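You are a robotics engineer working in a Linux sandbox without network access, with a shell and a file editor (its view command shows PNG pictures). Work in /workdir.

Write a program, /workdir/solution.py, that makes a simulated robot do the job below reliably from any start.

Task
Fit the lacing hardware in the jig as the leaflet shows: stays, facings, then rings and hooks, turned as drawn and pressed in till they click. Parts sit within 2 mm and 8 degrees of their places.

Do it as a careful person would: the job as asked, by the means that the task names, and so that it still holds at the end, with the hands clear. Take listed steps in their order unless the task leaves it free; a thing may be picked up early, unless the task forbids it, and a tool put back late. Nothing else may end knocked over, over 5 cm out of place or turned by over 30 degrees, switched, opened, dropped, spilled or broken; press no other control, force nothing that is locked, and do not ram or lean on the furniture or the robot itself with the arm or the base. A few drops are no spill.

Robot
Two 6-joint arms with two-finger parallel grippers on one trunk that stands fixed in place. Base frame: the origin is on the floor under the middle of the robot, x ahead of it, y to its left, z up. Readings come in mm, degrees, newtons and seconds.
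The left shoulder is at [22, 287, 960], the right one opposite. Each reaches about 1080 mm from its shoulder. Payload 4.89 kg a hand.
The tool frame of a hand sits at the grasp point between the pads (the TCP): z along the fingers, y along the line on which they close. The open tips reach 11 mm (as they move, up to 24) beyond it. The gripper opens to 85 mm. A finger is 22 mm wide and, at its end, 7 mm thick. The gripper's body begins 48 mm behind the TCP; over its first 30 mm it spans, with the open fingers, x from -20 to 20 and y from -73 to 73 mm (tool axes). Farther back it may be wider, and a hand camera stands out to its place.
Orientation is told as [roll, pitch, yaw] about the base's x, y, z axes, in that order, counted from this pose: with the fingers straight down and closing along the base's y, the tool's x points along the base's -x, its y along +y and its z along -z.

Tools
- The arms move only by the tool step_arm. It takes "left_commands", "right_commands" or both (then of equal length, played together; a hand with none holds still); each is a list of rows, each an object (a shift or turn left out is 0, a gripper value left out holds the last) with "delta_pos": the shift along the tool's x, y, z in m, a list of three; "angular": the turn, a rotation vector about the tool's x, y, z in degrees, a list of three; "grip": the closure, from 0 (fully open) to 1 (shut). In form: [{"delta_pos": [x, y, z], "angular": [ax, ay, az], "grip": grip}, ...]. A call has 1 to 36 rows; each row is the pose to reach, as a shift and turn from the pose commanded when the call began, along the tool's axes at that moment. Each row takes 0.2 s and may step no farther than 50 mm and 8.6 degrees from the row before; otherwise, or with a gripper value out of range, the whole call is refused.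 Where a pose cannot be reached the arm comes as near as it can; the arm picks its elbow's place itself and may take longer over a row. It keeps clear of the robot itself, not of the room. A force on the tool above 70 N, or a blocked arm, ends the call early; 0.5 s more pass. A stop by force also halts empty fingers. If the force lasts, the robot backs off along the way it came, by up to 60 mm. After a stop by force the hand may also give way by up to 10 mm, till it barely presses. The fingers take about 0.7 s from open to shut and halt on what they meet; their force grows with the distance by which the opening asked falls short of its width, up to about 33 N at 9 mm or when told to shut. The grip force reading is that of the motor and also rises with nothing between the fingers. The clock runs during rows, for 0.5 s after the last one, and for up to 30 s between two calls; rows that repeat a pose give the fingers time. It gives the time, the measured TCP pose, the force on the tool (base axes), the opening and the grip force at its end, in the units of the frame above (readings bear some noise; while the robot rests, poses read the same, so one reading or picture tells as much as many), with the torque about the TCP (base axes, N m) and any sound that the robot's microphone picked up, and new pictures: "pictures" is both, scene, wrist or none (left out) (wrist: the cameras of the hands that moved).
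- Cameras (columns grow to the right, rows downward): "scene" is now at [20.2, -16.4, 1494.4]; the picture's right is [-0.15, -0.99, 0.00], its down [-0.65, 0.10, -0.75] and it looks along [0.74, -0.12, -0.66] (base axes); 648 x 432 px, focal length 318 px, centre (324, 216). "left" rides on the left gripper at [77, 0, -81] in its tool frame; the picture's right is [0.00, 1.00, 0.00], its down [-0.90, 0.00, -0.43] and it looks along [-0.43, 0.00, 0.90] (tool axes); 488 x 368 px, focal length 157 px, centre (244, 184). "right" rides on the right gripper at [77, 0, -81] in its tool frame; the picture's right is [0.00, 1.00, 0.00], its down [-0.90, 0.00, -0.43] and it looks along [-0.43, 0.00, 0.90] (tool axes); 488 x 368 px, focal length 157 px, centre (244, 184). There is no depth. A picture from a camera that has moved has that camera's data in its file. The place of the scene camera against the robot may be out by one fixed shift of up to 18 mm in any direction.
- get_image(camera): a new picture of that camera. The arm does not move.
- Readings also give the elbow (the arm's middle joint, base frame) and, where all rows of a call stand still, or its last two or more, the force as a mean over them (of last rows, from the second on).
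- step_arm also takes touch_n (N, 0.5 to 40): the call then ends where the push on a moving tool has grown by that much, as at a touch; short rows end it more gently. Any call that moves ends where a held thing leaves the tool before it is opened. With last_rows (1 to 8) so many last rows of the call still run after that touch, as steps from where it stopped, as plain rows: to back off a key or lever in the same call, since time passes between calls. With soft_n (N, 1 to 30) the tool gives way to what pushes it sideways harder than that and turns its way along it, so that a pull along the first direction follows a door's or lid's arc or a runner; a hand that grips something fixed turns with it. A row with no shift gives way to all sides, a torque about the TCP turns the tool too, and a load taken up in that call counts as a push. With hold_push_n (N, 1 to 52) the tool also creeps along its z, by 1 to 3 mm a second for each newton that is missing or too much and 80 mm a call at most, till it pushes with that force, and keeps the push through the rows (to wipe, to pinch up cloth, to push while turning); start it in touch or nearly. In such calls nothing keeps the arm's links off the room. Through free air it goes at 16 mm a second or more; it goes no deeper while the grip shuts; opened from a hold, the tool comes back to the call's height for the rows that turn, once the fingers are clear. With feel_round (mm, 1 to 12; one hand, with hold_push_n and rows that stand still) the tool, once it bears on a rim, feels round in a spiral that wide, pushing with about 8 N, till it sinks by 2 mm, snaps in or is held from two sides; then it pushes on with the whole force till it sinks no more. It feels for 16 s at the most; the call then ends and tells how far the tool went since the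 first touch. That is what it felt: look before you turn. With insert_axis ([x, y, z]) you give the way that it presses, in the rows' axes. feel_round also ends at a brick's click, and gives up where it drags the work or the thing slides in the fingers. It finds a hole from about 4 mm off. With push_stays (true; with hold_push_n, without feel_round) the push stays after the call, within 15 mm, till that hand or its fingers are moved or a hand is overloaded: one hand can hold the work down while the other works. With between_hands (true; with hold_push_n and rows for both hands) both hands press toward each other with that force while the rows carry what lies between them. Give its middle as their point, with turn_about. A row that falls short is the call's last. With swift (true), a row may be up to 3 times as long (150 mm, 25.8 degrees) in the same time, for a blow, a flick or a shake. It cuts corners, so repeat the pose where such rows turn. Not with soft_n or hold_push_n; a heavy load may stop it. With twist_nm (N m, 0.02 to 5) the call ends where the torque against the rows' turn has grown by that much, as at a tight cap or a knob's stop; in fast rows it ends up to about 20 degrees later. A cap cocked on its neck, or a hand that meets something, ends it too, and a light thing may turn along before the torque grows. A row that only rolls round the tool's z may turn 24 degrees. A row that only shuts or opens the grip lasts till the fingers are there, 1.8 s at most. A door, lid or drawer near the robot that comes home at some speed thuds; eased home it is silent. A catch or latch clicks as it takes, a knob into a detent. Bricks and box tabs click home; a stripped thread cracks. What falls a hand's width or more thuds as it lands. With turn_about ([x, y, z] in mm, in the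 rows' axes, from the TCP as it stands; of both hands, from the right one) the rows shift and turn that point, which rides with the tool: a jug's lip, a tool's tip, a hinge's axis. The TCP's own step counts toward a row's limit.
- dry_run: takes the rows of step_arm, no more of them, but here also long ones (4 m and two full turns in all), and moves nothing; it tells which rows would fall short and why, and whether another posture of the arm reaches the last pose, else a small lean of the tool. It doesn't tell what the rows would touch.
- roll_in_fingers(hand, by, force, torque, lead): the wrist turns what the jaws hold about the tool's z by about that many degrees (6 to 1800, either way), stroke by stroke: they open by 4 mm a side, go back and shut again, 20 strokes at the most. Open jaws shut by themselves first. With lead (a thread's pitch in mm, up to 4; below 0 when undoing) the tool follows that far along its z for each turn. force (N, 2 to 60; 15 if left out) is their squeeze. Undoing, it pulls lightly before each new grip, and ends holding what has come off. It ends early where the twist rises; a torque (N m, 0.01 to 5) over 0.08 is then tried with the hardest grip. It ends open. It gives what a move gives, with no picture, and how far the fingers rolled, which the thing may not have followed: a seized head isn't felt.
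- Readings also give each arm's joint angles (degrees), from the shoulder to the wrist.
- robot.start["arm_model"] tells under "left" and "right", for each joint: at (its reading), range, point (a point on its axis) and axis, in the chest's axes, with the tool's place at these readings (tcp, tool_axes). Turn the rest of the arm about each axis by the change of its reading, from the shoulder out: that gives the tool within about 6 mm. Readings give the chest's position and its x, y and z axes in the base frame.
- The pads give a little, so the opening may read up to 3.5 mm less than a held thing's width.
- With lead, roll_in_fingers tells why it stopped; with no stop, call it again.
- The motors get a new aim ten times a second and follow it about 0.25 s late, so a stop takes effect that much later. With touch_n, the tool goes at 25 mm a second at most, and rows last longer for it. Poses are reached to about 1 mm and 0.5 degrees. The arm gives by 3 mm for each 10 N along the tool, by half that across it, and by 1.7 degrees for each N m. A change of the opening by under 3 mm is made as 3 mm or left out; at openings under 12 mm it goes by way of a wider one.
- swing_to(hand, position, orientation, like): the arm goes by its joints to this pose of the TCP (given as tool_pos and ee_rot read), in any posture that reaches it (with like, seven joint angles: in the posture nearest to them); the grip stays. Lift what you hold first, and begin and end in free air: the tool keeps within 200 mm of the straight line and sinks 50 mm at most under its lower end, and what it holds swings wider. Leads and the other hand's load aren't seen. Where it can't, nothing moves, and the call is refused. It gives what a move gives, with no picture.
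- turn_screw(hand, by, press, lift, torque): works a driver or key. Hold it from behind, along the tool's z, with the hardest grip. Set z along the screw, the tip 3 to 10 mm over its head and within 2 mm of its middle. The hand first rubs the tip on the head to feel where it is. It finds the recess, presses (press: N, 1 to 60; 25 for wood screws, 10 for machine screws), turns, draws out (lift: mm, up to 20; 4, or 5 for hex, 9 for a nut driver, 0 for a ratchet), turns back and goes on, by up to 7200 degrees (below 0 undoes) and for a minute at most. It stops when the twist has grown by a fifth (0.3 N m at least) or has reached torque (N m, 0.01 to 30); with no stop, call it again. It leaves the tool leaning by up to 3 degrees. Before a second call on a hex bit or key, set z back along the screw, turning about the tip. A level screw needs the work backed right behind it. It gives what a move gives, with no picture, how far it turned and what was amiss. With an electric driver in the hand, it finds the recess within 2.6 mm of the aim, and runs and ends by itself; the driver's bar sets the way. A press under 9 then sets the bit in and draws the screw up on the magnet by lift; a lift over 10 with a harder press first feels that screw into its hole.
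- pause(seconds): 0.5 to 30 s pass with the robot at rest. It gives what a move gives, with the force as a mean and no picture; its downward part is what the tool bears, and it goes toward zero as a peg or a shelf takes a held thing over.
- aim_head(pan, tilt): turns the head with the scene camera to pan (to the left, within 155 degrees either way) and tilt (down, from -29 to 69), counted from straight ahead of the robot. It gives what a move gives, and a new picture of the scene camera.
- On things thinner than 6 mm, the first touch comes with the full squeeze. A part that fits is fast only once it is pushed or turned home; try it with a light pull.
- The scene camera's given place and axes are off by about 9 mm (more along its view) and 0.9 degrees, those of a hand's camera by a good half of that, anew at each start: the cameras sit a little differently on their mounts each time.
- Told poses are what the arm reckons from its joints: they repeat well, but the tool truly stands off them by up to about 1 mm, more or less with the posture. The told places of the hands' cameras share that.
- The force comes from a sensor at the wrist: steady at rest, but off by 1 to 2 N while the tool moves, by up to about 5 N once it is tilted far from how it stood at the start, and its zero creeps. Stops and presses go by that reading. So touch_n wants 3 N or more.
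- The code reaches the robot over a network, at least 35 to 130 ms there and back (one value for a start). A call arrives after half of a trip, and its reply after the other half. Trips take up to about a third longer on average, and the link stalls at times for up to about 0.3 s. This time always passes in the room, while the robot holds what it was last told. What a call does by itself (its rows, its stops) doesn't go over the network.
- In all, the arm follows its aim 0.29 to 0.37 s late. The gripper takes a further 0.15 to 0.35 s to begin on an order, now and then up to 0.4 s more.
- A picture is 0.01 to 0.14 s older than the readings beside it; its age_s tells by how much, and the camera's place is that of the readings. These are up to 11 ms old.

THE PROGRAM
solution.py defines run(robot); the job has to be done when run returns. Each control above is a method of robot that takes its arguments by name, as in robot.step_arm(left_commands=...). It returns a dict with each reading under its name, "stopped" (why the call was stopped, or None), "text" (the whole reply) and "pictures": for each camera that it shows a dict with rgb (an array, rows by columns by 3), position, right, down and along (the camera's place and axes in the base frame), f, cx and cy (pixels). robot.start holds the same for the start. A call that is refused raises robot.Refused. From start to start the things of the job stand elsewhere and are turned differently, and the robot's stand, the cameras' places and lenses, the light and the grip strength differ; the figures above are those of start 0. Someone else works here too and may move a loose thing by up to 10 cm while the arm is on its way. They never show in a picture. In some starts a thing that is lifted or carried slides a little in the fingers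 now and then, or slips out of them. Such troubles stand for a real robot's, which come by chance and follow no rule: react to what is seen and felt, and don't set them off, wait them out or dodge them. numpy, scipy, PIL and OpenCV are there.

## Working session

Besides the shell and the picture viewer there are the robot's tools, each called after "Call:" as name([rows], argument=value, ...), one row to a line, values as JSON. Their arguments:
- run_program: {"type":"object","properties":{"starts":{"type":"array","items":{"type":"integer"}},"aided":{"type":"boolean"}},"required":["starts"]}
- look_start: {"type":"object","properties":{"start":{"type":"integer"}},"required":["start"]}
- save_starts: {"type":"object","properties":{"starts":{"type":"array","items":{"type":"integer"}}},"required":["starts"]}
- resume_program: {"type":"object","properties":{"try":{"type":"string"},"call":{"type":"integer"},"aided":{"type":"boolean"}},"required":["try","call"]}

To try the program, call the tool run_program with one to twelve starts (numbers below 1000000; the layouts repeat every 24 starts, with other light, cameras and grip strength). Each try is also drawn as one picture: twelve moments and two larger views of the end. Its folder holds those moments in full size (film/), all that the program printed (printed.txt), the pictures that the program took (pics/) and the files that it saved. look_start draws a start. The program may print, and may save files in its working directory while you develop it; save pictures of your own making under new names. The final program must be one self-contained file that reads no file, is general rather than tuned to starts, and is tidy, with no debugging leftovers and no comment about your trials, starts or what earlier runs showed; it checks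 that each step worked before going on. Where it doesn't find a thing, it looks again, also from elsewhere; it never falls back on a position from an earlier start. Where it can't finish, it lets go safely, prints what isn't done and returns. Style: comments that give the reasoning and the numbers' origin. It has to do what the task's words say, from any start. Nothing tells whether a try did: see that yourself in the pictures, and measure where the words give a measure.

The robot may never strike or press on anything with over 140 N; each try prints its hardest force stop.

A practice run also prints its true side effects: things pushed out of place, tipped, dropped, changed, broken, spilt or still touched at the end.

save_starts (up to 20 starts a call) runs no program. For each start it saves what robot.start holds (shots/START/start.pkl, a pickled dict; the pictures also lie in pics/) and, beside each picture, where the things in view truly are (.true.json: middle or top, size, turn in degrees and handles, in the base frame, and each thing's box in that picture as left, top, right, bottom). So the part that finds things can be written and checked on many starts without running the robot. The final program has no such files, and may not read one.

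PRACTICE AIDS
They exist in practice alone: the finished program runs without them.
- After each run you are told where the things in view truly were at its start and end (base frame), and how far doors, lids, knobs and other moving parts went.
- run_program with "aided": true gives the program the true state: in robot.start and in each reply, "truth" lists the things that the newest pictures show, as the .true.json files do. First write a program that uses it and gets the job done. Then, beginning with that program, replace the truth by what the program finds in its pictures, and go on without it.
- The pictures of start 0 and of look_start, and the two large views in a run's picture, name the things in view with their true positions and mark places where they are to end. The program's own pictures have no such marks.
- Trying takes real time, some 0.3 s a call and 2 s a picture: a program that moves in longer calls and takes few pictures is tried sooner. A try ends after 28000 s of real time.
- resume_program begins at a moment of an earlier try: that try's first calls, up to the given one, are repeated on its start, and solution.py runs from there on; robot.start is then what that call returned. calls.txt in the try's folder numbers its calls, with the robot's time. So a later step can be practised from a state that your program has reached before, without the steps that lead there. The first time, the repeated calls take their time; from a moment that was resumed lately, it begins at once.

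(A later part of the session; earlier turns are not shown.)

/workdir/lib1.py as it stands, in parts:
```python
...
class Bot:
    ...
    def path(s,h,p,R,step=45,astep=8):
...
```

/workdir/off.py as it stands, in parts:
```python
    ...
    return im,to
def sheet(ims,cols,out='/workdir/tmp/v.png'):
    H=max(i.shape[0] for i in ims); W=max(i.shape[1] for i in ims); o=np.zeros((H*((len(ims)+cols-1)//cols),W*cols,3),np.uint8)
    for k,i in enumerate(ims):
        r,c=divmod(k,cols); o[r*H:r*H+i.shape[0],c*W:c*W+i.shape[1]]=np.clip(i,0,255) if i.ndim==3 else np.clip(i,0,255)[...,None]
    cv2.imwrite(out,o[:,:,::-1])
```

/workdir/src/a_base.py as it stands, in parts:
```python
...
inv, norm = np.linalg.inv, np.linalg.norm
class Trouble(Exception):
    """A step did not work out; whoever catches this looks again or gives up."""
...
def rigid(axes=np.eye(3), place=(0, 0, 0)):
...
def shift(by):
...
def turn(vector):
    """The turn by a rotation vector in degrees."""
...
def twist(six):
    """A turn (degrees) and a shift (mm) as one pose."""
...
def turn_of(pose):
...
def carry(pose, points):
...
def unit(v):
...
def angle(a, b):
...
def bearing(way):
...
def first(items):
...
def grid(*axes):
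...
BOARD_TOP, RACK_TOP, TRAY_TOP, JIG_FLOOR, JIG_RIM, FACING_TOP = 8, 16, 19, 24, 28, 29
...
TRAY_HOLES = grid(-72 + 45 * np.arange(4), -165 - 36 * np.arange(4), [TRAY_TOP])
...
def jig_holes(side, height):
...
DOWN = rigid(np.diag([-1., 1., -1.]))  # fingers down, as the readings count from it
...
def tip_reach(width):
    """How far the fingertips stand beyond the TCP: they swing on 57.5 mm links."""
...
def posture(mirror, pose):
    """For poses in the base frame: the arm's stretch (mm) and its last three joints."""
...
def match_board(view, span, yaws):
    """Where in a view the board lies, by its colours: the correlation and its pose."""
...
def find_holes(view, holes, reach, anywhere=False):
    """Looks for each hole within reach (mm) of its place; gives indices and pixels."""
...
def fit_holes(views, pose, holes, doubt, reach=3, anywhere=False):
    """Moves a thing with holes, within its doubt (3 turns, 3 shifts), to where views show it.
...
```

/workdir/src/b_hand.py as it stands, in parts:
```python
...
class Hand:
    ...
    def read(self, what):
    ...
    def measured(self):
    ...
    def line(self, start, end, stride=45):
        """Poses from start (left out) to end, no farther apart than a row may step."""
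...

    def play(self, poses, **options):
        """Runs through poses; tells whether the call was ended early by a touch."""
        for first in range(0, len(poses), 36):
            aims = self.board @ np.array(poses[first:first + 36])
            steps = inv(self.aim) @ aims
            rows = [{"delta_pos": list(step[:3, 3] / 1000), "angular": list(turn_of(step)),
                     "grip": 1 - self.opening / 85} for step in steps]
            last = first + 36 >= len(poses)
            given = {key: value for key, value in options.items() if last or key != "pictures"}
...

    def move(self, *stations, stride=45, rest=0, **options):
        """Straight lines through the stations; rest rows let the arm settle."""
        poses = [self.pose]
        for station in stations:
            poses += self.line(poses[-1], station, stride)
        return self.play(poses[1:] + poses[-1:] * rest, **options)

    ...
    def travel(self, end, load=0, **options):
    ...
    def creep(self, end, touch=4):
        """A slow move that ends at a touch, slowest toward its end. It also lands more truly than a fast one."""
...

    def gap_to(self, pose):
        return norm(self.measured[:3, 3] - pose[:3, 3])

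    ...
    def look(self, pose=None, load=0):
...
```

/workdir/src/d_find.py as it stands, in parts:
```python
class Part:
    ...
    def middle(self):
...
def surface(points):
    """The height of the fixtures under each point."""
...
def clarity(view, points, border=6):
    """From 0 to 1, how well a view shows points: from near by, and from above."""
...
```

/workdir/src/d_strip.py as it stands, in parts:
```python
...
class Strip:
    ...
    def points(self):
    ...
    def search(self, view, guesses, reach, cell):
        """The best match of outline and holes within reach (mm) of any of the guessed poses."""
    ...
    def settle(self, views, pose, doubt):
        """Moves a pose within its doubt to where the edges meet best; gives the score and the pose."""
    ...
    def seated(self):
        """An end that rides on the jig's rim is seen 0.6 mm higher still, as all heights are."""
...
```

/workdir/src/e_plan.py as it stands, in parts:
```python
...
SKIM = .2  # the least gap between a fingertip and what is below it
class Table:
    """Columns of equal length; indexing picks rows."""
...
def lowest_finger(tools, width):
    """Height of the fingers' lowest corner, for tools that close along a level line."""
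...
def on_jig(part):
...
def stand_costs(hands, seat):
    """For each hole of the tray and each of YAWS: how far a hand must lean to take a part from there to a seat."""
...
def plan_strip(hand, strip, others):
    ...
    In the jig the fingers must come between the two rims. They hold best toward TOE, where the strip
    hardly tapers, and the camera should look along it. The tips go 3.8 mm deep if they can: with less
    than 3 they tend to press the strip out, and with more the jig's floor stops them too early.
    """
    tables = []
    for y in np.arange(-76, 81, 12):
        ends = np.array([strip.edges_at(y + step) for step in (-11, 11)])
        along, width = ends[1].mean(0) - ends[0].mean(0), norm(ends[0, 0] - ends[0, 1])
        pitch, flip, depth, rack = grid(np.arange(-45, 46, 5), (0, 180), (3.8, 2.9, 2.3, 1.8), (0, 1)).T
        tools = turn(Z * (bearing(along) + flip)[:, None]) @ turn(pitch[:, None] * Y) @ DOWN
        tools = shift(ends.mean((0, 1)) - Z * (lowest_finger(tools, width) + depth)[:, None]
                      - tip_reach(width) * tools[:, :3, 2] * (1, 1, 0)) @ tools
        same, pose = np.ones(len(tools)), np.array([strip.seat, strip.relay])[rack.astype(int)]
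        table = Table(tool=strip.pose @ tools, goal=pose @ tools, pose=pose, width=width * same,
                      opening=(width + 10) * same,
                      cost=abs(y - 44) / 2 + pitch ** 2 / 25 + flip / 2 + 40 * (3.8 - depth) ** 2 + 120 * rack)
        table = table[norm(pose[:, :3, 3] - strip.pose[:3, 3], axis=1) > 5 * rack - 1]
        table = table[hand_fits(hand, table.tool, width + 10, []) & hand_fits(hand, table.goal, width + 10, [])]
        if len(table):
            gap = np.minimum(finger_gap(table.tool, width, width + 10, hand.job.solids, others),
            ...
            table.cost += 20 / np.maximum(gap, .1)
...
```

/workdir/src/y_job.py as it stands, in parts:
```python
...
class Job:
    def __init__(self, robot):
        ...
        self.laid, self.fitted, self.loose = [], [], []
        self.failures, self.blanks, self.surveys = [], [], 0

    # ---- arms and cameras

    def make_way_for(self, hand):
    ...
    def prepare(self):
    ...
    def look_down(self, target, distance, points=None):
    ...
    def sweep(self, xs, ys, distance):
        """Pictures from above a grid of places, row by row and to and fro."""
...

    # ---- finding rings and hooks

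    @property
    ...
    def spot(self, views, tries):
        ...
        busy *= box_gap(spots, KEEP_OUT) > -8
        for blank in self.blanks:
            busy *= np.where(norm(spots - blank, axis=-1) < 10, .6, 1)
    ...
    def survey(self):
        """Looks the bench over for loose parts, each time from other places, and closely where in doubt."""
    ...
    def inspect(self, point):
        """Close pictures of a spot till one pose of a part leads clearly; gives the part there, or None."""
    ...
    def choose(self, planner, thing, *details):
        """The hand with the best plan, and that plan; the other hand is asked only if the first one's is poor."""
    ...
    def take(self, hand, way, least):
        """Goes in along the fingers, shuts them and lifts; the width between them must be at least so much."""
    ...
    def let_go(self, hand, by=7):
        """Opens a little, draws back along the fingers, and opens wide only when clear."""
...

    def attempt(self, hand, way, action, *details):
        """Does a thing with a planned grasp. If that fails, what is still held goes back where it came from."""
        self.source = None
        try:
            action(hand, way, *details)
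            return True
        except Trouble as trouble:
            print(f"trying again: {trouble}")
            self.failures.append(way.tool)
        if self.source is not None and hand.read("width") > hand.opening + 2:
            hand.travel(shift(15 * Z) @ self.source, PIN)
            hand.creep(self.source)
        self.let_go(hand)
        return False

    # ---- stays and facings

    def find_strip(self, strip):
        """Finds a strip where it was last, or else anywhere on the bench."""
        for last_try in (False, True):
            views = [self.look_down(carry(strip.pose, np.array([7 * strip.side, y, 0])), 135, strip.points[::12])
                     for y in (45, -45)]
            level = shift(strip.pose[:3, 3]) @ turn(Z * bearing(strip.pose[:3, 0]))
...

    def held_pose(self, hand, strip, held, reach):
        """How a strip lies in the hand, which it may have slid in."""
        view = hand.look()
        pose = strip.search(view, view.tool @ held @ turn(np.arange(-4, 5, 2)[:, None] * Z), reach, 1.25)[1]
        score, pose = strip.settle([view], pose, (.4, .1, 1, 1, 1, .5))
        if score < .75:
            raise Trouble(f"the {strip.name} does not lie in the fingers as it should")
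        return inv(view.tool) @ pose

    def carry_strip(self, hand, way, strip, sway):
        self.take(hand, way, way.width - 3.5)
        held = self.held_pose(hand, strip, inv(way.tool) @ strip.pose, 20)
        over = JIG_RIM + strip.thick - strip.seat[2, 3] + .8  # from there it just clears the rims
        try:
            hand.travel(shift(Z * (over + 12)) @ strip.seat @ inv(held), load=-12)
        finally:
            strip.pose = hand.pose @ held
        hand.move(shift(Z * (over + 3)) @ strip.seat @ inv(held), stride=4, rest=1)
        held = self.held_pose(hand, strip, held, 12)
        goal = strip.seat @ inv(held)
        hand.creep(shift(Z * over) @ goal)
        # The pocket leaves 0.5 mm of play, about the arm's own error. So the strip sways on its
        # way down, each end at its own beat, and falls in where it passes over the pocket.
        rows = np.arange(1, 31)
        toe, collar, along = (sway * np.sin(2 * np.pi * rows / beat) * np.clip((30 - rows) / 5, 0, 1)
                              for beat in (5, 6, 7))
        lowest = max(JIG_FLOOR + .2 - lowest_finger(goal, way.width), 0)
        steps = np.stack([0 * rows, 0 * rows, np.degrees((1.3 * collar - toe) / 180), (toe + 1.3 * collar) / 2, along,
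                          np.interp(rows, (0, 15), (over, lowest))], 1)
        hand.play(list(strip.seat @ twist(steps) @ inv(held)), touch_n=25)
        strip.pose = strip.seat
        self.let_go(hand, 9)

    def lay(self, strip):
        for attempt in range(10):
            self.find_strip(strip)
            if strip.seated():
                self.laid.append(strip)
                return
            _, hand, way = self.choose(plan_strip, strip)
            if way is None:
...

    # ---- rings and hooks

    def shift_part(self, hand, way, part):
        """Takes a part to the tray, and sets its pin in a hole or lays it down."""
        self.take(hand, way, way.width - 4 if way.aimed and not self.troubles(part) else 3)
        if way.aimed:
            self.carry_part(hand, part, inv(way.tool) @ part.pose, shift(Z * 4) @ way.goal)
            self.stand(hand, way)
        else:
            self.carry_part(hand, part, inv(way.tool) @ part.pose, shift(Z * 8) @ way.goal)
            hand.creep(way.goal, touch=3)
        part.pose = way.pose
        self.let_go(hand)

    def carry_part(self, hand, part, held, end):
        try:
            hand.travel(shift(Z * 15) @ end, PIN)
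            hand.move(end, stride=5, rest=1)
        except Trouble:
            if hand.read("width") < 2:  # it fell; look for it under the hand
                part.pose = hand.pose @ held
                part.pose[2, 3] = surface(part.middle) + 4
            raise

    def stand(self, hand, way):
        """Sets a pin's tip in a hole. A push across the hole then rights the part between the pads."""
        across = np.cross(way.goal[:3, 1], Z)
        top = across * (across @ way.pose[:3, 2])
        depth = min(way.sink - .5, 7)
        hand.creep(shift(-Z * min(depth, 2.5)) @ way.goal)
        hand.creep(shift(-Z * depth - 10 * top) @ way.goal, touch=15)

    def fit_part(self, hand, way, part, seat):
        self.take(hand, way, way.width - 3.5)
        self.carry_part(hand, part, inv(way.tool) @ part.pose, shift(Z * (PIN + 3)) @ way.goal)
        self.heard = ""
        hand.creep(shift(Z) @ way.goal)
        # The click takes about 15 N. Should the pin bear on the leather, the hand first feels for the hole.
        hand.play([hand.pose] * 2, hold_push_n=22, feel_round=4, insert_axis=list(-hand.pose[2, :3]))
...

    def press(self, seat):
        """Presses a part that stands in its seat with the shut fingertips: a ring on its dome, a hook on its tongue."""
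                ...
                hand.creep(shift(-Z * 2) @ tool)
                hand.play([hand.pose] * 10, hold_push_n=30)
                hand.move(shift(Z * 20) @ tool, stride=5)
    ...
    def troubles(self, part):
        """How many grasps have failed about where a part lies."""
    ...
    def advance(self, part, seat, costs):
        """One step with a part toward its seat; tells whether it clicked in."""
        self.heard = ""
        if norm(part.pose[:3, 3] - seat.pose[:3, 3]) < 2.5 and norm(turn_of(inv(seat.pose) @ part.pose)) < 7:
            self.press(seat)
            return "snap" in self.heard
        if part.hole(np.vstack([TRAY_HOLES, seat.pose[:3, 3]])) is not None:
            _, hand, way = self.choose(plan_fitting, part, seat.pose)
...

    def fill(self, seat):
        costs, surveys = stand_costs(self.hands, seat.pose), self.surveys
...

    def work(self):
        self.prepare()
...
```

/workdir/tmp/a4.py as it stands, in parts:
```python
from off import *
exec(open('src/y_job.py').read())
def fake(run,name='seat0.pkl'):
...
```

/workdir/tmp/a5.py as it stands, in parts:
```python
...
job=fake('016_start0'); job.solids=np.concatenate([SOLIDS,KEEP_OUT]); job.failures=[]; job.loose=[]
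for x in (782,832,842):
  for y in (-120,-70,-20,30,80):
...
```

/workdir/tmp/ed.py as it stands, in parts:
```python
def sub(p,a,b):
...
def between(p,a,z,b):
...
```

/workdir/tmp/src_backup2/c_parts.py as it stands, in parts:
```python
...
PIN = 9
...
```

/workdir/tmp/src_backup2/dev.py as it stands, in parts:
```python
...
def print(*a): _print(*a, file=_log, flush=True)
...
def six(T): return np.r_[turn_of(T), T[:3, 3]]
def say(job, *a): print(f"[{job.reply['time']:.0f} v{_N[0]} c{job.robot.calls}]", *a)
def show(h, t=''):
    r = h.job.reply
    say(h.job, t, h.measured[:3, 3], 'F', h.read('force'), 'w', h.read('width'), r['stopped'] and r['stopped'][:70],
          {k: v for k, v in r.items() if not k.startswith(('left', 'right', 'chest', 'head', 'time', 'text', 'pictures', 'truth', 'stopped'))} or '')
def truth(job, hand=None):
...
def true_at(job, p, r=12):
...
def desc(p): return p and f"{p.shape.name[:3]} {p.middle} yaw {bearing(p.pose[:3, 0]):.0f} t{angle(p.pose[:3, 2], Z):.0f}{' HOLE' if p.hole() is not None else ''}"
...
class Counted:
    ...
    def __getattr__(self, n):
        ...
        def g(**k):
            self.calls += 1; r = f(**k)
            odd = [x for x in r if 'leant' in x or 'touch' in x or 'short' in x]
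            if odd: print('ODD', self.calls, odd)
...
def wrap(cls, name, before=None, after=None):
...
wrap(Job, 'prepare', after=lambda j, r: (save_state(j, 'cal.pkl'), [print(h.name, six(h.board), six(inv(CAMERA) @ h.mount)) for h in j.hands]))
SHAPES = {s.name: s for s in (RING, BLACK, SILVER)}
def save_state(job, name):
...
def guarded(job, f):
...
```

```bash
cd /workdir && python3 - <<'E'
import sys; sys.path.insert(0,'/workdir/tmp')
from ed import *
between('e_plan.py','        pitch, flip, depth, rack = grid(','        table = table[norm(pose','''        pitch, flip, depth, way = grid(np.arange(-35, 36, 5), (0, 180), (3.8, 2.9, 2.3, 1.8), range(3)).T
        # The rack has room under the strip, so there the hand may lean a little to reach farther.
        rack, lean = way > 0, 7 * (way == 2)
        tools = turn(Z * (bearing(along) + flip)[:, None]) @ turn(pitch[:, None] * Y) @ DOWN
        tools = shift(-Z * (lowest_finger(tools, width) + depth + width / 2 * np.radians(lean))[:, None]
                      - tip_reach(width) * tools[:, :3, 2] * (1, 1, 0)) @ tools
        tools = shift(ends.mean((0, 1))) @ turn(-lean[:, None] * unit(along)) @ tools
        same, pose = np.ones(len(tools)), np.where(rack[:, None, None], strip.relay, strip.seat)
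        table = Table(tool=strip.pose @ tools, goal=pose @ tools, pose=pose, width=width * same,
                      opening=(width + 10) * same,
                      cost=abs(y - 44) / 2 + pitch ** 2 / 25 + flip / 2 + 40 * (3.8 - depth) ** 2 + 120 * rack + lean)
''')
# executor
between('y_job.py','    def held_pose','    # ---- rings and hooks','''    def held_pose(self, hand, strip, held, reach):
        """How a strip lies in the hand, which it may have slid in."""
        view = hand.look()
        pose = strip.search(view, view.tool @ held @ turn(np.arange(-4, 5, 2)[:, None] * Z), reach, 1.25)[1]
        score, pose = strip.settle([view], pose, (.4, .1, 1, 1, 1, .5))
        if score < .75:
            raise Trouble(f"the {strip.name} does not lie in the fingers as it should")
        return inv(view.tool) @ pose

    def carry_strip(self, hand, way, strip, sway):
        self.take(hand, way, way.width - 3.5)
        held = self.held_pose(hand, strip, inv(way.tool) @ strip.pose, 20)
        over = JIG_RIM + strip.thick - strip.seat[2, 3] + .8  # from there it just clears the rims
        try:
            hand.travel(shift(Z * (over + 12)) @ way.pose @ inv(held), load=-12)
            hand.move(shift(Z * (over + 3)) @ way.pose @ inv(held), stride=4, rest=1)
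            held = self.held_pose(hand, strip, held, 12)
            goal = way.pose @ inv(held)
            hand.creep(shift(Z * over) @ goal)
        except Trouble:
            strip.pose = shift(-15 * Z) @ hand.pose @ held  # should it have fallen, it lies about here
            raise
        # The pocket leaves 0.5 mm of play, about the arm's own error. So the strip sways on its
        # way down, each end at its own beat, and falls in where it passes over the pocket.
        rows = np.arange(1, 31)
        toe, collar, along = (sway * np.sin(2 * np.pi * rows / beat) * np.clip((30 - rows) / 5, 0, 1)
                              for beat in (5, 6, 7))
        lowest = max(surface(goal[:3, 3]) + SKIM - lowest_finger(goal, way.width), 0)
        steps = np.stack([0 * rows, 0 * rows, np.degrees((1.3 * collar - toe) / 180), (toe + 1.3 * collar) / 2, along,
                          np.interp(rows, (0, 15), (over, lowest))], 1)
        strip.pose = way.pose
        hand.play(list(way.pose @ twist(steps) @ inv(held)), touch_n=8)
        self.let_go(hand, 9)

    def lay(self, strip):
        for attempt in range(12):
            try:
                self.find_strip(strip)
                if attempt and not strip.seated():
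                    strip.pose = self.follow_board() @ strip.pose
                if strip.seated():
                    self.laid.append(strip)
                    return
                _, hand, way = self.choose(plan_strip, strip)
                if way is None:
                    raise Trouble(f"no hand can take the {strip.name}")
                self.attempt(hand, way, self.carry_strip, strip, min(.9 + .2 * attempt, 1.6))
            except Trouble as trouble:
                self.back_off(trouble)
        raise Trouble(f"the {strip.name} does not go into its pocket")

''')
between('y_job.py','    def attempt','    # ---- stays and facings','''    def attempt(self, hand, way, action, *details):
        """Does a thing with a planned grasp. If that fails, what is still held goes back where it came from."""
        self.source = None
        try:
            action(hand, way, *details)
        except Trouble as trouble:
            print(f"trying again: {trouble}")
            self.failures.append(way.tool)
            self.unsure = True
            try:
                if self.source is not None and hand.read("width") > 2:
                    hand.travel(shift(15 * Z) @ self.source, PIN)
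                    hand.creep(self.source)
            finally:
                self.let_go(hand)

    def back_off(self, trouble):
        print(f"trying again: {trouble}")
        self.unsure = True
        self.busy.move(self.busy.pose @ shift(-30 * Z), stride=10)

''')
sub('y_job.py','''    # ---- finding rings and hooks
''','''    def follow_board(self):
        """The board is loose on the bench. Finds it again; gives the move from the old board frame to the new."""
        tops = [max([JIG_FLOOR] + [strip.seat[2, 3] for strip in self.laid if strip.side == side]) for side in (-1, 1)]
        holes = np.vstack([TRAY_HOLES, jig_holes(-1, tops[0]), jig_holes(1, tops[1])])
        doubt = np.array([.001, .001, 3, 10, 10, .001])
        views = self.sweep([0], (-40, -190), 150)
        move, count = fit_holes(views, rigid(), holes, doubt, 8)
        if count < 12:
            move = match_board(self.look_down((0, -100, 30), 250), 120, range(-15, 16, 3))[1]
            move, count = fit_holes(views, move, holes, doubt, 8)
        self.unsure = False
        if count < 8 or norm(carry(move, holes) - holes, axis=1).max() < .8:  # less is the arms' own error
            return rigid()
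        for hand in self.hands:
            hand.board = hand.board @ move
        for part in self.loose:
            if surface(part.middle) < BOARD_TOP:
                part.pose = inv(move) @ part.pose
        return inv(move)

    # ---- finding rings and hooks
''')
sub('y_job.py','''        self.failures, self.blanks, self.surveys = [], [], 0
''','''        self.failures, self.blanks, self.surveys = [], [], 0
        self.source = None  # where the thing in the hand was taken from
        self.unsure = False  # whether something has gone amiss since the board was last looked at
''')
between('y_job.py','    def shift_part','    def press(self','''    def shift_part(self, hand, way, part):
        """Takes a part to the tray, and sets its pin in a hole or lays it down."""
        self.take(hand, way, way.width - 4 if way.aimed and not self.troubles(part) else 3)
        self.carry_part(hand, part, inv(way.tool) @ part.pose, shift(Z * (max(way.sink, 0) + 4)) @ way.goal)
        touched = hand.creep(way.goal, touch=3)
        if way.aimed and touched and hand.measured[2, 3] > way.goal[2, 3] + way.sink - 1.5:
            hand.press(8, feel_round=3)  # the pin's tip stands beside the hole
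        part.pose = way.pose
        self.let_go(hand)

    def carry_part(self, hand, part, held, end):
        try:
            hand.travel(shift(Z * 12) @ end, PIN)
            hand.move(end, stride=5, rest=1)
        except Trouble:
            if hand.read("width") < 2:  # it fell; look for it under the hand
                part.pose = hand.pose @ held
                part.pose[2, 3] = surface(part.middle) + 4
            raise

    def fit_part(self, hand, way, part, seat):
        self.take(hand, way, way.width - 3.5)
        self.carry_part(hand, part, inv(way.tool) @ part.pose, shift(Z * (PIN + 3)) @ way.goal)
        self.heard = ""
        hand.creep(shift(Z) @ way.goal)
        # The click takes about 15 N. Should the pin bear on the leather, the hand first feels for the hole.
        if hand.measured[2, 3] < way.goal[2, 3] + 3:
            hand.press(22, rows=4)
        if "snap" not in self.heard:
            hand.press(26, feel_round=4)
        if "snap" not in self.heard and hand.measured[2, 3] > way.goal[2, 3] + 4:
            raise Trouble("the pin did not find its hole")
        part.pose = seat.pose
        self.let_go(hand, 5)

''')
sub('y_job.py','hand.play([hand.pose] * 10, hold_push_n=30)','hand.press(30, rows=10)')
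sub('b_hand.py','''    def gap_to''','''    def press(self, force, rows=2, **options):
        """Presses down with a force: plumb while it feels round, else along the fingers."""
        if options:
            options["insert_axis"] = list(-self.pose[2, :3])
        self.play([self.pose] * rows, hold_push_n=force, **options)

    def gap_to''')
between('b_hand.py','    def play(self','    def move(self','''    def play(self, poses, again=True, **options):
        """Runs through poses; tells whether the call was ended early by a touch."""
        feeling = "touch_n" in options or "hold_push_n" in options
        for start in range(0, len(poses), 36):
            aims = self.board @ np.array(poses[start:start + 36])
            rows = [{"delta_pos": list(step[:3, 3] / 1000), "angular": list(turn_of(step)),
                     "grip": 1 - self.opening / 85} for step in inv(self.aim) @ aims]
            last = start + 36 >= len(poses)
            given = {key: value for key, value in options.items() if last or key != "pictures"}
            self.job.reply = self.job.robot.step_arm(**{self.name + "_commands": rows}, **given)
            self.job.heard += self.job.reply.get("heard") or ""
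            stopped = self.job.reply["stopped"] or ""
            if stopped or "hold_push_n" in options:
                self.aim = self.reading
                if "left the tool" in stopped:
                    raise Trouble(f"something slipped out of the {self.name} hand")
                if not feeling:
                    raise Trouble(f"the {self.name} arm was stopped: {stopped}")
                self.aim[:3, :3] = aims[norm(aims[:, :3, 3] - self.aim[:3, 3], axis=1).argmin(), :3, :3]
                return True
            self.aim = aims[-1]
            miss = inv(self.aim) @ self.reading
            if norm(self.read("force")) > 4 or feeling and norm(miss[:3, 3]) > 1.5:
                continue  # the arm gives way under a load
            if norm(miss[:3, 3]) < 4 and norm(turn_of(miss)) < 2.5:
                # The arm lands within 0.5 mm of its aim, by chance. A share of each
                # miss keeps our record of the aim from drifting, without chasing that.
                self.aim = self.aim @ twist(.3 * np.r_[turn_of(miss), miss[:3, 3]])
                continue
            self.aim = self.reading
            if not again:
                raise Trouble(f"the {self.name} arm fell short of a pose")
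            self.play(self.line(self.pose, inv(self.board) @ aims[-1]), False, **given)
        return False

''')
between('y_job.py','    def fill(self','    def work(self','''    def next_part(self, seat):
        """What lies in the jig must go first. What is on the tray is next, which keeps the tray free."""
        parts = [part for part in self.loose if part.shape is seat.shape or on_jig(part)]
        return min(parts, default=None, key=lambda part: (
            2 * self.troubles(part) - 20 * on_jig(part) - 3 * (part.middle[2] > TRAY_TOP - 3)
            + angle(part.pose[:3, 2], Z) / 180))

    def fill(self, seat):
        costs, surveys = stand_costs(self.hands, seat.pose), self.surveys
        for _ in range(40):
            try:
                if self.unsure:
                    self.follow_board()
                part = self.next_part(seat)
                if part is None:
                    if self.surveys > surveys + 2:
                        break
                    self.survey()
                    continue
                self.loose.remove(part)
                part = self.inspect(part.middle)
                self.unsure = part is None
                if part and (part.shape is seat.shape or on_jig(part)) and self.advance(part, seat, costs):
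                    self.loose.remove(part)
                    self.fitted.append(seat)
                    return
            except Trouble as trouble:
                self.back_off(trouble)
        raise Trouble(f"no {seat.shape.name} could be found and fitted")

''')
sub('y_job.py','''        if norm(part.pose[:3, 3] - seat.pose[:3, 3]) < 2.5 and norm(turn_of(inv(seat.pose) @ part.pose)) < 7:
            self.press(seat)
            return "snap" in self.heard
        if part.hole(np.vstack([TRAY_HOLES, seat.pose[:3, 3]])) is not None:''','''        if part.shape is seat.shape and part.hole(seat.pose[None, :3, 3]) is not None \\
                and norm(turn_of(inv(seat.pose) @ part.pose)) < 6:
            self.press(seat)
            return "snap" in self.heard
        if part.shape is seat.shape and part.hole(np.vstack([TRAY_HOLES, seat.pose[:3, 3]])) is not None:''')
# survey: covered tray holes
sub('y_job.py','''        for blank in self.blanks:''','''        # A silver hook hardly shows against the tray, but it hides the hole that it stands in.
        seen = [find_holes(view, TRAY_HOLES, 2)[0] for view in views]
        for k, hole in enumerate(TRAY_HOLES):
            looks = [k in found for view, found in zip(views, seen) if clarity(view, hole) > .5]
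            if len(looks) > 1 and np.mean(looks) < .5:
                busy[norm(spots[..., :2] - hole[:2], axis=-1) < 2] += .4
        for blank in self.blanks:''')
sub('dev.py',"SHAPES = {",'''wrap(Job, 'follow_board', after=lambda j, r: say(j, 'BOARD', six(r), [o['centre'] for o in truth(j) if 'jig' in o['name']]))
wrap(Job, 'let_go', before=lambda j, h, *a: show(h, '  let go'))
wrap(Hand, 'press', after=lambda h, r, *a, **k: show(h, f'  press {a} {k.get("feel_round", "")}'))
wrap(Hand, 'play', before=lambda h, poses, again=True, **k: again or print('MISS', h.name, h.pose[:3, 3], poses[-1][:3, 3], turn_of(inv(h.pose) @ poses[-1]), np.array(posture(h.mirror, h.board @ poses[-1])), h.read('joint angles'), h.job.reply['text'][:300]))
PART = [None]
def _carried(j, r, h, part, held, end):
    t = true_at(j, carry(end @ held, part.shape.middle), 25)
    say(j, '  hover', desc(Part(part.shape, h.measured @ held)), t)
wrap(Job, 'carry_part', after=_carried)
SHAPES = {''')
sub('dev.py','''    say(h.job, t, h.measured[:3, 3], 'F', h.read('force'), 'w', h.read('width'), r['stopped'] and r['stopped'][:70],
          {k: v''','''    say(h.job, t, h.measured[:3, 3], 'F', h.read('force'), 'w', h.read('width'), r['stopped'] and r['stopped'].split('): ')[-1][:24] or '',
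          {k[-11:]: v''')
sub('dev.py',"'leant' in x or 'touch' in x or 'short' in x","'leant' in x or 'short' in x")
E
cat > exp1.py <<'E'
wrap(Job, 'fit_part', after=lambda j, r, h, w, p, seat: (h.look(), say(j, '  FIT', j.heard, seat.middle, true_at(j, seat.middle))))
def run(robot):
    job = Job(Counted(robot))
    def work():
        job.prepare()
        job.survey()
        for strip in job.strips: job.lay(strip)
        job.solids = np.concatenate([job.solids, [(s.points.min(0) - 5 * Z, s.points.max(0)) for s in job.laid]])
        for seat in job.seats:
            job.fill(seat)
            if job.reply['time'] > 1000: break
    guarded(job, work)
E
./mk.sh exp1.py; sed -i 's/for x in (782,832,842)/for x in (832,)/' tmp/a5.py; PYTHONPATH=$PYTHONPATH:. python3 tmp/a5.py
```

```text
832 -120 | l4/y44/p0 r13/y44/p15 | l124/y44/p0 r51/y20/p30 | l4/y44/p0 r5/y44/p5 | l131/y44/p7 r214/y-28/p36 0.17s
   relay facing [75, 17]
832 -70 | l4/y44/p0 r31/y20/p20 | l19/y20/p10 r181/y-28/p21 | l4/y44/p0 r12/y44/p15 | l125/y44/p5 r- 0.14s
   relay facing [12, 38]
832 -20 | l4/y44/p0 r54/y-28/p20 | l4/y44/p0 r- | l4/y44/p0 r24/y32/p20 | l4/y44/p0 r- 0.13s
832 30 | l4/y44/p0 r74/y-28/p30 | l4/y44/p0 r- | l4/y44/p0 r50/y-16/p20 | l4/y44/p0 r- 0.12s
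832 80 | l4/y44/p0 r- | l4/y44/p0 r- | l4/y44/p0 r74/y-28/p30 | l4/y44/p0 r- 0.12s
```

```bash
cd /workdir && ls && wc -l src/*.py && cat exp1.py && cat mk.sh lg.sh
```

```text
ba0.py
ba1.py
exp1.py
exp2.py
exp_collect.py
exp_ins.py
exp_strip.py
geo.py
lg.sh
lib0.py
lib1.py
mk.sh
off.py
pe.py
pe0.py
pe1.py
pe2.py
pe3.py
pe4.py
pics
pl.py
runs
shots
solution.py
src
start0
sv.py
t4.py
t7.py
t9.py
tmp
view.py
  348 src/a_base.py
  254 src/b_hand.py
  217 src/c_parts.py
  103 src/d_find.py
   76 src/d_strip.py
   96 src/dev.py
  264 src/e_plan.py
  457 src/y_job.py
 1815 total
wrap(Job, 'fit_part', after=lambda j, r, h, w, p, seat: (h.look(), say(j, '  FIT', j.heard, seat.middle, true_at(j, seat.middle))))
def run(robot):
    job = Job(Counted(robot))
    def work():
        job.prepare()
        job.survey()
        for strip in job.strips: job.lay(strip)
        job.solids = np.concatenate([job.solids, [(s.points.min(0) - 5 * Z, s.points.max(0)) for s in job.laid]])
        for seat in job.seats:
            job.fill(seat)
            if job.reply['time'] > 1000: break
    guarded(job, work)
#!/bin/bash
# usage: mk.sh exp.py  -> solution.py (dev build)
cd /workdir; cat src/[a-y]_*.py src/dev.py "$@" > solution.py; python3 -c "import ast;ast.parse(open('solution.py').read())"
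#!/bin/bash
# compact log
sed -e 's/array(//g; s/np.float64(\([^)]*\))/\1/g; s/\]), /] /g; s/  */ /g; s/\[ /[/g' runs/$1/log.txt | grep -v '^ *[~^]*$' | grep -v '^ r = f(self' | grep -v 'in g$' | cut -c1-${2:-210}
```

```bash
cd /workdir && cat src/a_base.py
```

```text
import itertools

import cv2
import numpy as np
from scipy.optimize import least_squares
from scipy.spatial import cKDTree
from scipy.spatial.transform import Rotation

X, Y, Z = np.eye(3)
inv, norm = np.linalg.inv, np.linalg.norm


class Trouble(Exception):
    """A step did not work out; whoever catches this looks again or gives up."""


# ------------------------------------------------------------------ rigid motions
# Poses are 4 x 4 matrices in mm. All helpers take stacks of them as well.

def rigid(axes=np.eye(3), place=(0, 0, 0)):
    axes, place = np.asarray(axes), np.asarray(place)
    pose = np.zeros(np.broadcast_shapes(axes.shape[:-2], place.shape[:-1]) + (4, 4))
    pose[..., :3, :3], pose[..., :3, 3], pose[..., 3, 3] = axes, place, 1
    return pose


def shift(by):
    return rigid(place=by)


def turn(vector):
    """The turn by a rotation vector in degrees."""
    vector = np.asarray(vector, float)
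    axes = Rotation.from_rotvec(vector.reshape(-1, 3), degrees=True).as_matrix()
    return rigid(axes.reshape(vector.shape + (3,)))


def twist(six):
    """A turn (degrees) and a shift (mm) as one pose."""
    return shift(six[..., 3:]) @ turn(six[..., :3])


def turn_of(pose):
    return Rotation.from_matrix(pose[..., :3, :3]).as_rotvec(degrees=True)


def carry(pose, points):
    return points @ np.swapaxes(pose[..., :3, :3], -1, -2) + (
        pose[..., None, :3, 3] if np.ndim(points) > 1 else pose[..., :3, 3])


def unit(v):
    return v / np.maximum(norm(v, axis=-1, keepdims=True), 1e-9)


def dot(a, b):
    return (a * b).sum(-1)


def angle(a, b):
    return np.degrees(np.arccos(np.clip(dot(unit(a), unit(b)), -1, 1)))


def heading(degrees):
    a = np.radians(degrees)
    return np.stack([np.cos(a), np.sin(a), 0 * a], -1)


def bearing(way):
    return np.degrees(np.arctan2(way[..., 1], way[..., 0]))


def first(items):
    return items[0]


def grid(*axes):
    return np.array(list(itertools.product(*axes)), float)


def box_gap(points, boxes):
    """Distance from points to the nearest box; below 0 inside."""
    gap = np.full(points.shape[:-1], np.inf)
    for low, high in boxes:
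        x, y, *z = np.moveaxis(np.maximum(low - points, points - high), -1, 0)
        most = np.maximum.reduce([x, y, *z])
        gap = np.minimum(gap, np.where(most < 0, most, np.sqrt(sum(np.maximum(out, 0) ** 2 for out in (x, y, *z)))))
    return gap


# ------------------------------------------------------------------ the work board
# Board frame: origin on the bench under the middle of the jig, y toward TOE, z up.
# The sizes were measured on the board itself, by triangulation and by touch.

BOARD_TOP, RACK_TOP, TRAY_TOP, JIG_FLOOR, JIG_RIM, FACING_TOP = 8, 16, 19, 24, 28, 29
BENCH_EDGE = -133
WHITE, WOOD, CREAM = (225, 225, 225), (185, 150, 105), (220, 220, 208)
STEEL, SLATE, LEATHER = (215, 215, 218), (80, 85, 90), (160, 95, 70)
FIXTURES = [  # x from, to; y from, to; top; colour
    (BENCH_EDGE, 600, -900, 900, 0, WHITE),
    (-100, 100, -305, 355, BOARD_TOP, WOOD),
    (-80, 80, -123, 123, 13, WOOD),
    (-93, 93, -291, -145, TRAY_TOP, CREAM),
    (-72, 72, -115, 115, JIG_FLOOR, STEEL),
    (-72, 72, 60, 115, JIG_RIM, SLATE),
    (-72, 72, -115, -53, JIG_RIM, SLATE),
] + [(-100, 100, y - 4, y + 4, RACK_TOP, WOOD) for y in (169, 239, 307)]
# The rest of the bench belongs to other work: a boot, a counter and machines behind the
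# board, more boots on the right, the leaflet's stand on the left. The arms stay out of it.
OTHER_WORK = [(176, 600, -180, 150, 160), (198, 600, -900, 900, 4), (203, 600, -900, 900, 75),
              (300, 600, -900, 900, 330), (-10, 600, -900, -520, 160), (-100, 600, 380, 900, 40),
              (40, 110, 380, 900, 200)]
LEAFLET_FOOT, LEAFLET_TOP = np.array([(-93, 380, 0), (57, 380, 267)])  # the near edge of the leaning card
SOLIDS, KEEP_OUT = (np.array([[(b[0], b[2], -50), (b[1], b[3], b[4])] for b in boxes], float)
                    for boxes in (FIXTURES, OTHER_WORK))

HOLE_RIM = 3.9  # all holes are 4 to 5 mm wide, so this far out lies their bright rim
TRAY_HOLES = grid(-72 + 45 * np.arange(4), -165 - 36 * np.arange(4), [TRAY_TOP])
# A row has eight holes at 24 mm from TOE on, and bends outward toward the collar.
ROW_Y, ROW_BEND, ROW_X = 84 - 24 * np.arange(8), np.array([0, 0, 0, 0, .2, 1.5, 4.2, 8.25]), 31
RACK_Y = 242
STRIP_OUTLINE = np.array([  # of a far strip, from the line of its first holes
    (-6.5, 102.2), (8.5, 102.2), (14.2, 97), (14.5, 67), (15.3, 36), (17.1, 0), (20.3, -34), (27.2, -67),
    (34.6, -95.5), (29, -104.2), (7.5, -104.2), (-1.4, -95.5), (-6.7, -67), (-10.7, -34), (-12.1, 0), (-12.1, 97)])
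STRIPS = {"stay": dict(thick=2, rack_x=23, seat=JIG_FLOOR, colour=WHITE),
          "facing": dict(thick=3, rack_x=72, seat=JIG_FLOOR + 2, colour=LEATHER)}


def other_work_gap(points):
    """Distance from points to the things that are no part of the job."""
    edge = LEAFLET_TOP - LEAFLET_FOOT
    off = points - LEAFLET_FOOT - edge * np.clip((points - LEAFLET_FOOT) @ edge / (edge @ edge), 0, 1)[..., None]
    return np.minimum(box_gap(points, KEEP_OUT), norm(np.minimum(off, (np.inf, 0, np.inf)), axis=-1))


def row_holes(side):
    """A strip's holes in its own frame; side is -1 for the near row, 1 for the far."""
    return np.stack([side * ROW_BEND, ROW_Y, 0 * ROW_Y], -1)


def jig_holes(side, height):
    return row_holes(side) + (side * ROW_X, 0, height)


# ------------------------------------------------------------------ the arm's build

DOWN = rigid(np.diag([-1., 1., -1.]))  # fingers down, as the readings count from it
CAMERA = rigid([[0, -.9026, -.4305], [1, 0, 0], [0, -.4305, .9026]], (77, 0, -81))
# Lengths from robot.start["arm_model"], for the left arm; the right is its mirror image.
SHOULDER, SIDESTEP, UPPER_ARM, FOREARM, WRIST, TOOL = (60, 420, 960), 134, 425, 392, 100, 242


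def tip_reach(width):
    """How far the fingertips stand beyond the TCP: they swing on 57.5 mm links."""
    return 11 + np.sqrt(57.5 ** 2 - (width / 2 - 5.5) ** 2) - 44


def finger_boxes(width):
    """Both pads (22 x 7 mm) and the fingers behind them (16 x 13 mm), in the tool frame."""
    end, near = tip_reach(width), width / 2
    boxes = np.array([[(-11, near, end - 38), (11, near + 7, end)],
                      [(-8, near, end - 45), (8, near + 13, end - 6)]])
    return np.concatenate([boxes, np.sort(boxes * (1, -1, 1), axis=1)])


def finger_sweep(width, opening):
    """Points on the open fingers' outsides, and on the ends of the pads when they are shut."""
    pad, finger = finger_boxes(opening)[:2]
    points = np.vstack([grid(np.linspace(-11, 11, 5), [pad[1, 1]], pad[1, 2] - np.array([0, 5, 11, 20])),
                        grid((-8, 0, 8), [finger[1, 1]], finger[1, 2] - np.array([0, 6, 14, 25])),
                        grid(np.linspace(-11, 11, 5), (width / 2, width / 2 + 7), [tip_reach(width)]),
                        grid((-11, 11), [width / 2], tip_reach(width) - np.array([5, 11, 20]))])
    return np.vstack([points, points * (1, -1, 1)])


def hand_balls(width):
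    """Knuckles, body, cable box, camera and wrist as balls: x, y, z, radius."""
    knuckles = [(0, s * y, z, r) for s in (-1, 1)
                for y, z, r in ((width / 2 + 14, tip_reach(width) - 52, 17), (48, -55, 24))]
    return np.array(knuckles + [(0, 0, -75, 36), (0, 0, -110, 42), (0, 0, -160, 46), (0, 0, -205, 52),
                                (0, 0, -TOOL, 62), (-42, 0, -95, 28), (82, 0, -92, 30)])


def wrist_frame(mirror, place, along):
    """The arm's plane and the axis of the last joint but one, for a TCP and its z."""
    along = along * mirror
    centre = place * mirror - TOOL * along - SHOULDER
    radius = np.maximum(np.hypot(centre[..., 0], centre[..., 1]), SIDESTEP)
    outward = heading(np.degrees(np.arctan2(centre[..., 1], centre[..., 0]) + np.arcsin(SIDESTEP / radius)))
    across = np.cross(Z, outward)
    return centre, outward, across, unit(np.cross(along, across)), along


def arm_plane(end, outward):
    """For the forearm's end: its distance from the shoulder, the upper arm's lean and the elbow's bend (radians)."""
    out, up = dot(end, outward), end[..., 2]
    stretch = np.hypot(out, up)
    elbow = np.arccos(np.clip((stretch ** 2 - UPPER_ARM ** 2 - FOREARM ** 2) / (2 * UPPER_ARM * FOREARM), -1, 1))
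    lift = np.arctan2(out, up) - np.arctan2(FOREARM * np.sin(elbow), UPPER_ARM + FOREARM * np.cos(elbow))
    return stretch, lift, elbow


def posture(mirror, pose):
    """For poses in the base frame: the arm's stretch (mm) and its last three joints."""
    centre, outward, across, link, along = wrist_frame(mirror, pose[..., :3, 3], pose[..., :3, 2])
    stretch, lift, elbow = arm_plane(centre - WRIST * link, outward)
    bend = np.degrees(lift + elbow + np.arctan2(link[..., 2], dot(link, outward)))
    x = pose[..., :3, 0] * mirror
    roll = np.degrees(np.arctan2(dot(x, np.cross(along, link)), -dot(x, link)))
    return stretch, bend, angle(-along, across), roll


def arm_balls(mirror, pose):
    """For poses in the base frame: the middles of balls of 65 mm that cover the wrist's link and the forearm."""
    centre, outward, across, link, _ = wrist_frame(mirror, pose[..., :3, 3], pose[..., :3, 2])
    end = centre - WRIST * link + SIDESTEP * across
    slope = sum(arm_plane(end, outward)[1:])[..., None]
    forearm = [end - back * (outward * np.sin(slope) + Z * np.cos(slope)) for back in (0, 80, 160, 240)]
    return (np.stack([centre - WRIST * link] + forearm, -2) + SHOULDER) * mirror


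def rolled_pose(mirror, place, along, roll):
    """The pose at a TCP and its z in which the last joint reads roll."""
    link, z = wrist_frame(mirror, place, along)[3:]
    roll = np.radians(roll)[..., None]
    x = (np.cross(z, link) * np.sin(roll) - link * np.cos(roll)) * mirror
    return rigid(np.stack([x, np.cross(along, x), along], -1), place)


# ------------------------------------------------------------------ pictures

class View:
    """A picture with the pose of its camera (right, down, along) in the board frame."""

    CLEAR_ROWS = 196  # the fingers never reach higher in a hand camera's picture

    def __init__(self, picture, pose, tool=None):
        self.rgb = np.asarray(picture["rgb"], np.uint8)
        self.pose, self.tool, self.f = pose, tool, picture["f"]
        # OpenCV counts from the middle of the first pixel, the cameras from its corner.
        self.centre = np.array([picture["cx"], picture["cy"]]) - .5

    @property
    def eye(self):
        return self.pose[:3, 3]

    def pixels(self, points):
        local = (points - self.eye) @ self.pose[:3, :3]
        return self.centre + self.f * local[..., :2] / np.maximum(local[..., 2:], 1e-3)

    def shows(self, points, border=3, anywhere=False):
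        u, v = np.moveaxis(self.pixels(points), -1, 0)
        rows = self.rgb.shape[0] if anywhere or self.tool is None else self.CLEAR_ROWS
        return (u > border) & (u < self.rgb.shape[1] - border) & (v > border) & (v < rows - border)

    def sample(self, points, image=None):
        return lookup(self.rgb.astype(np.float32) if image is None else image, self.pixels(points))


def lookup(image, pixels):
    """Values of an image between its pixels."""
    flat = pixels.reshape(-1, 2).astype(np.float32)
    padded = np.concatenate([flat, np.zeros((-len(flat) % 1024, 2), np.float32)]).reshape(-1, 1024, 2)
    values = cv2.remap(image, padded, None, cv2.INTER_LINEAR, borderMode=cv2.BORDER_REPLICATE)
    return values.reshape((-1,) + image.shape[2:])[:len(flat)].reshape(pixels.shape[:-1] + image.shape[2:])


def plane(xs, ys, height):
    return np.stack(np.broadcast_arrays(xs[:, None], ys[None, :], height), -1).astype(float)


def match_board(view, span, yaws):
    """Where in a view the board lies, by its colours: the correlation and its pose."""
    cell = 4

    def pattern(rgb):  # brightness and warmth, less what changes slowly with the light
        both = np.dstack([rgb.mean(2), 2 * (rgb[..., 0] - rgb[..., 2])]).astype(np.float32)
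        return cv2.GaussianBlur(both, (0, 0), 1) - cv2.GaussianBlur(both, (0, 0), 6)

    xs, ys = np.arange(-120, 121, cell), np.arange(-320, 371, cell)
    drawn = np.zeros((len(xs), len(ys), 3), np.float32)
    for x0, x1, y0, y1, _, colour in FIXTURES:
        drawn[np.ix_((xs > x0) & (xs < x1), (ys > y0) & (ys < y1))] = colour
    shapes = [(s["rack_x"], RACK_Y, s["colour"]) for s in STRIPS.values()] + [(ROW_X, 0, STEEL)]
    for (x, y, colour), side in itertools.product(shapes, (-1, 1)):
        corners = ((STRIP_OUTLINE + (x, y)) * (side, 1) - (xs[0], ys[0])) / cell
        cv2.fillPoly(drawn, [np.rint(corners[:, ::-1]).astype(np.int32)], colour)
    steps = np.arange(-span, span + 1, cell)
    wide = plane(np.arange(xs[0] - span, xs[-1] + span + 1, cell),
                 np.arange(ys[0] - span, ys[-1] + span + 1, cell), TRAY_TOP)
    best = -1, None
    for yaw in yaws:
        points = carry(turn(Z * yaw), wide)
        seen = pattern(view.sample(points)) * view.shows(points)[..., None]
        fit = cv2.matchTemplate(seen, pattern(drawn), cv2.TM_CCORR_NORMED)
        i, j = np.unravel_index(fit.argmax(), fit.shape)
        if fit[i, j] > best[0]:
            best = fit[i, j], turn(Z * yaw) @ shift((steps[i], steps[j], 0))
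    return best


def darkness(seen, cell):
    """How much darker each spot of a top view is than all of the ring round it."""
    soft = cv2.GaussianBlur(seen, (0, 0), .5 / cell)
    steps = np.rint(heading(np.arange(0, 360, 30))[:, :2] * HOLE_RIM / cell).astype(int)
    around = np.min([np.roll(soft, step, (0, 1)) for step in steps], 0)
    return 1 - (soft + 1) / (around + 1), around


def find_holes(view, holes, reach, anywhere=False):
    """Looks for each hole within reach (mm) of its place; gives indices and pixels."""
    cell = .25
    steps = np.arange(-reach - 5, reach + 5.01, cell)
    patch, grey = plane(steps, steps, 0), view.rgb.astype(np.float32).mean(2)
    usable = (view.shows(holes, 6, anywhere) & (angle(view.eye - holes, Z) < 64)
              & (norm(holes - view.eye, axis=1) < 260))
    found, pixels = [], []
    for k in np.flatnonzero(usable):
        seen = view.sample(holes[k] + patch, grey)
        dark, around = darkness(seen, cell)
        peak = np.unravel_index((dark * (norm(patch, axis=-1) <= reach)).argmax(), dark.shape)
        if dark[peak] < .25:
            continue
        middle = patch[peak]
        for _ in range(3):
            weight = np.clip((1 - seen / around[peak]) / dark[peak] * 1.6 - .3, 0, 1)
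            weight *= norm(patch - middle, axis=-1) < HOLE_RIM - .3
            middle = (patch * weight[..., None]).sum((0, 1)) / weight.sum()
        if 7 < weight.sum() * cell ** 2 < 30:
            found.append(k)
            pixels.append(view.pixels(holes[k] + middle))
    return np.array(found, int), np.reshape(pixels, (-1, 2))


def fit_holes(views, pose, holes, doubt, reach=3, anywhere=False):
    """Moves a thing with holes, within its doubt (3 turns, 3 shifts), to where views show it.

    Gives the pose and the number of sightings that agree with it to 0.6 pixels.
    """
    def misses(x):
        places = carry(pose @ twist(x), holes)
        return np.concatenate([view.pixels(places[k]) - pixels for view, (k, pixels) in zip(views, found)])

    x = np.zeros(6)
    for reach, scale in ((reach, 1), (2, .2)):
        found = [find_holes(view, carry(pose @ twist(x), holes), reach, anywhere) for view in views]
        x = least_squares(lambda x: np.r_[misses(x).ravel(), .15 * x / doubt], x, loss="soft_l1", f_scale=scale).x
    return pose @ twist(x), int((norm(misses(x), axis=1) < .6).sum())
```

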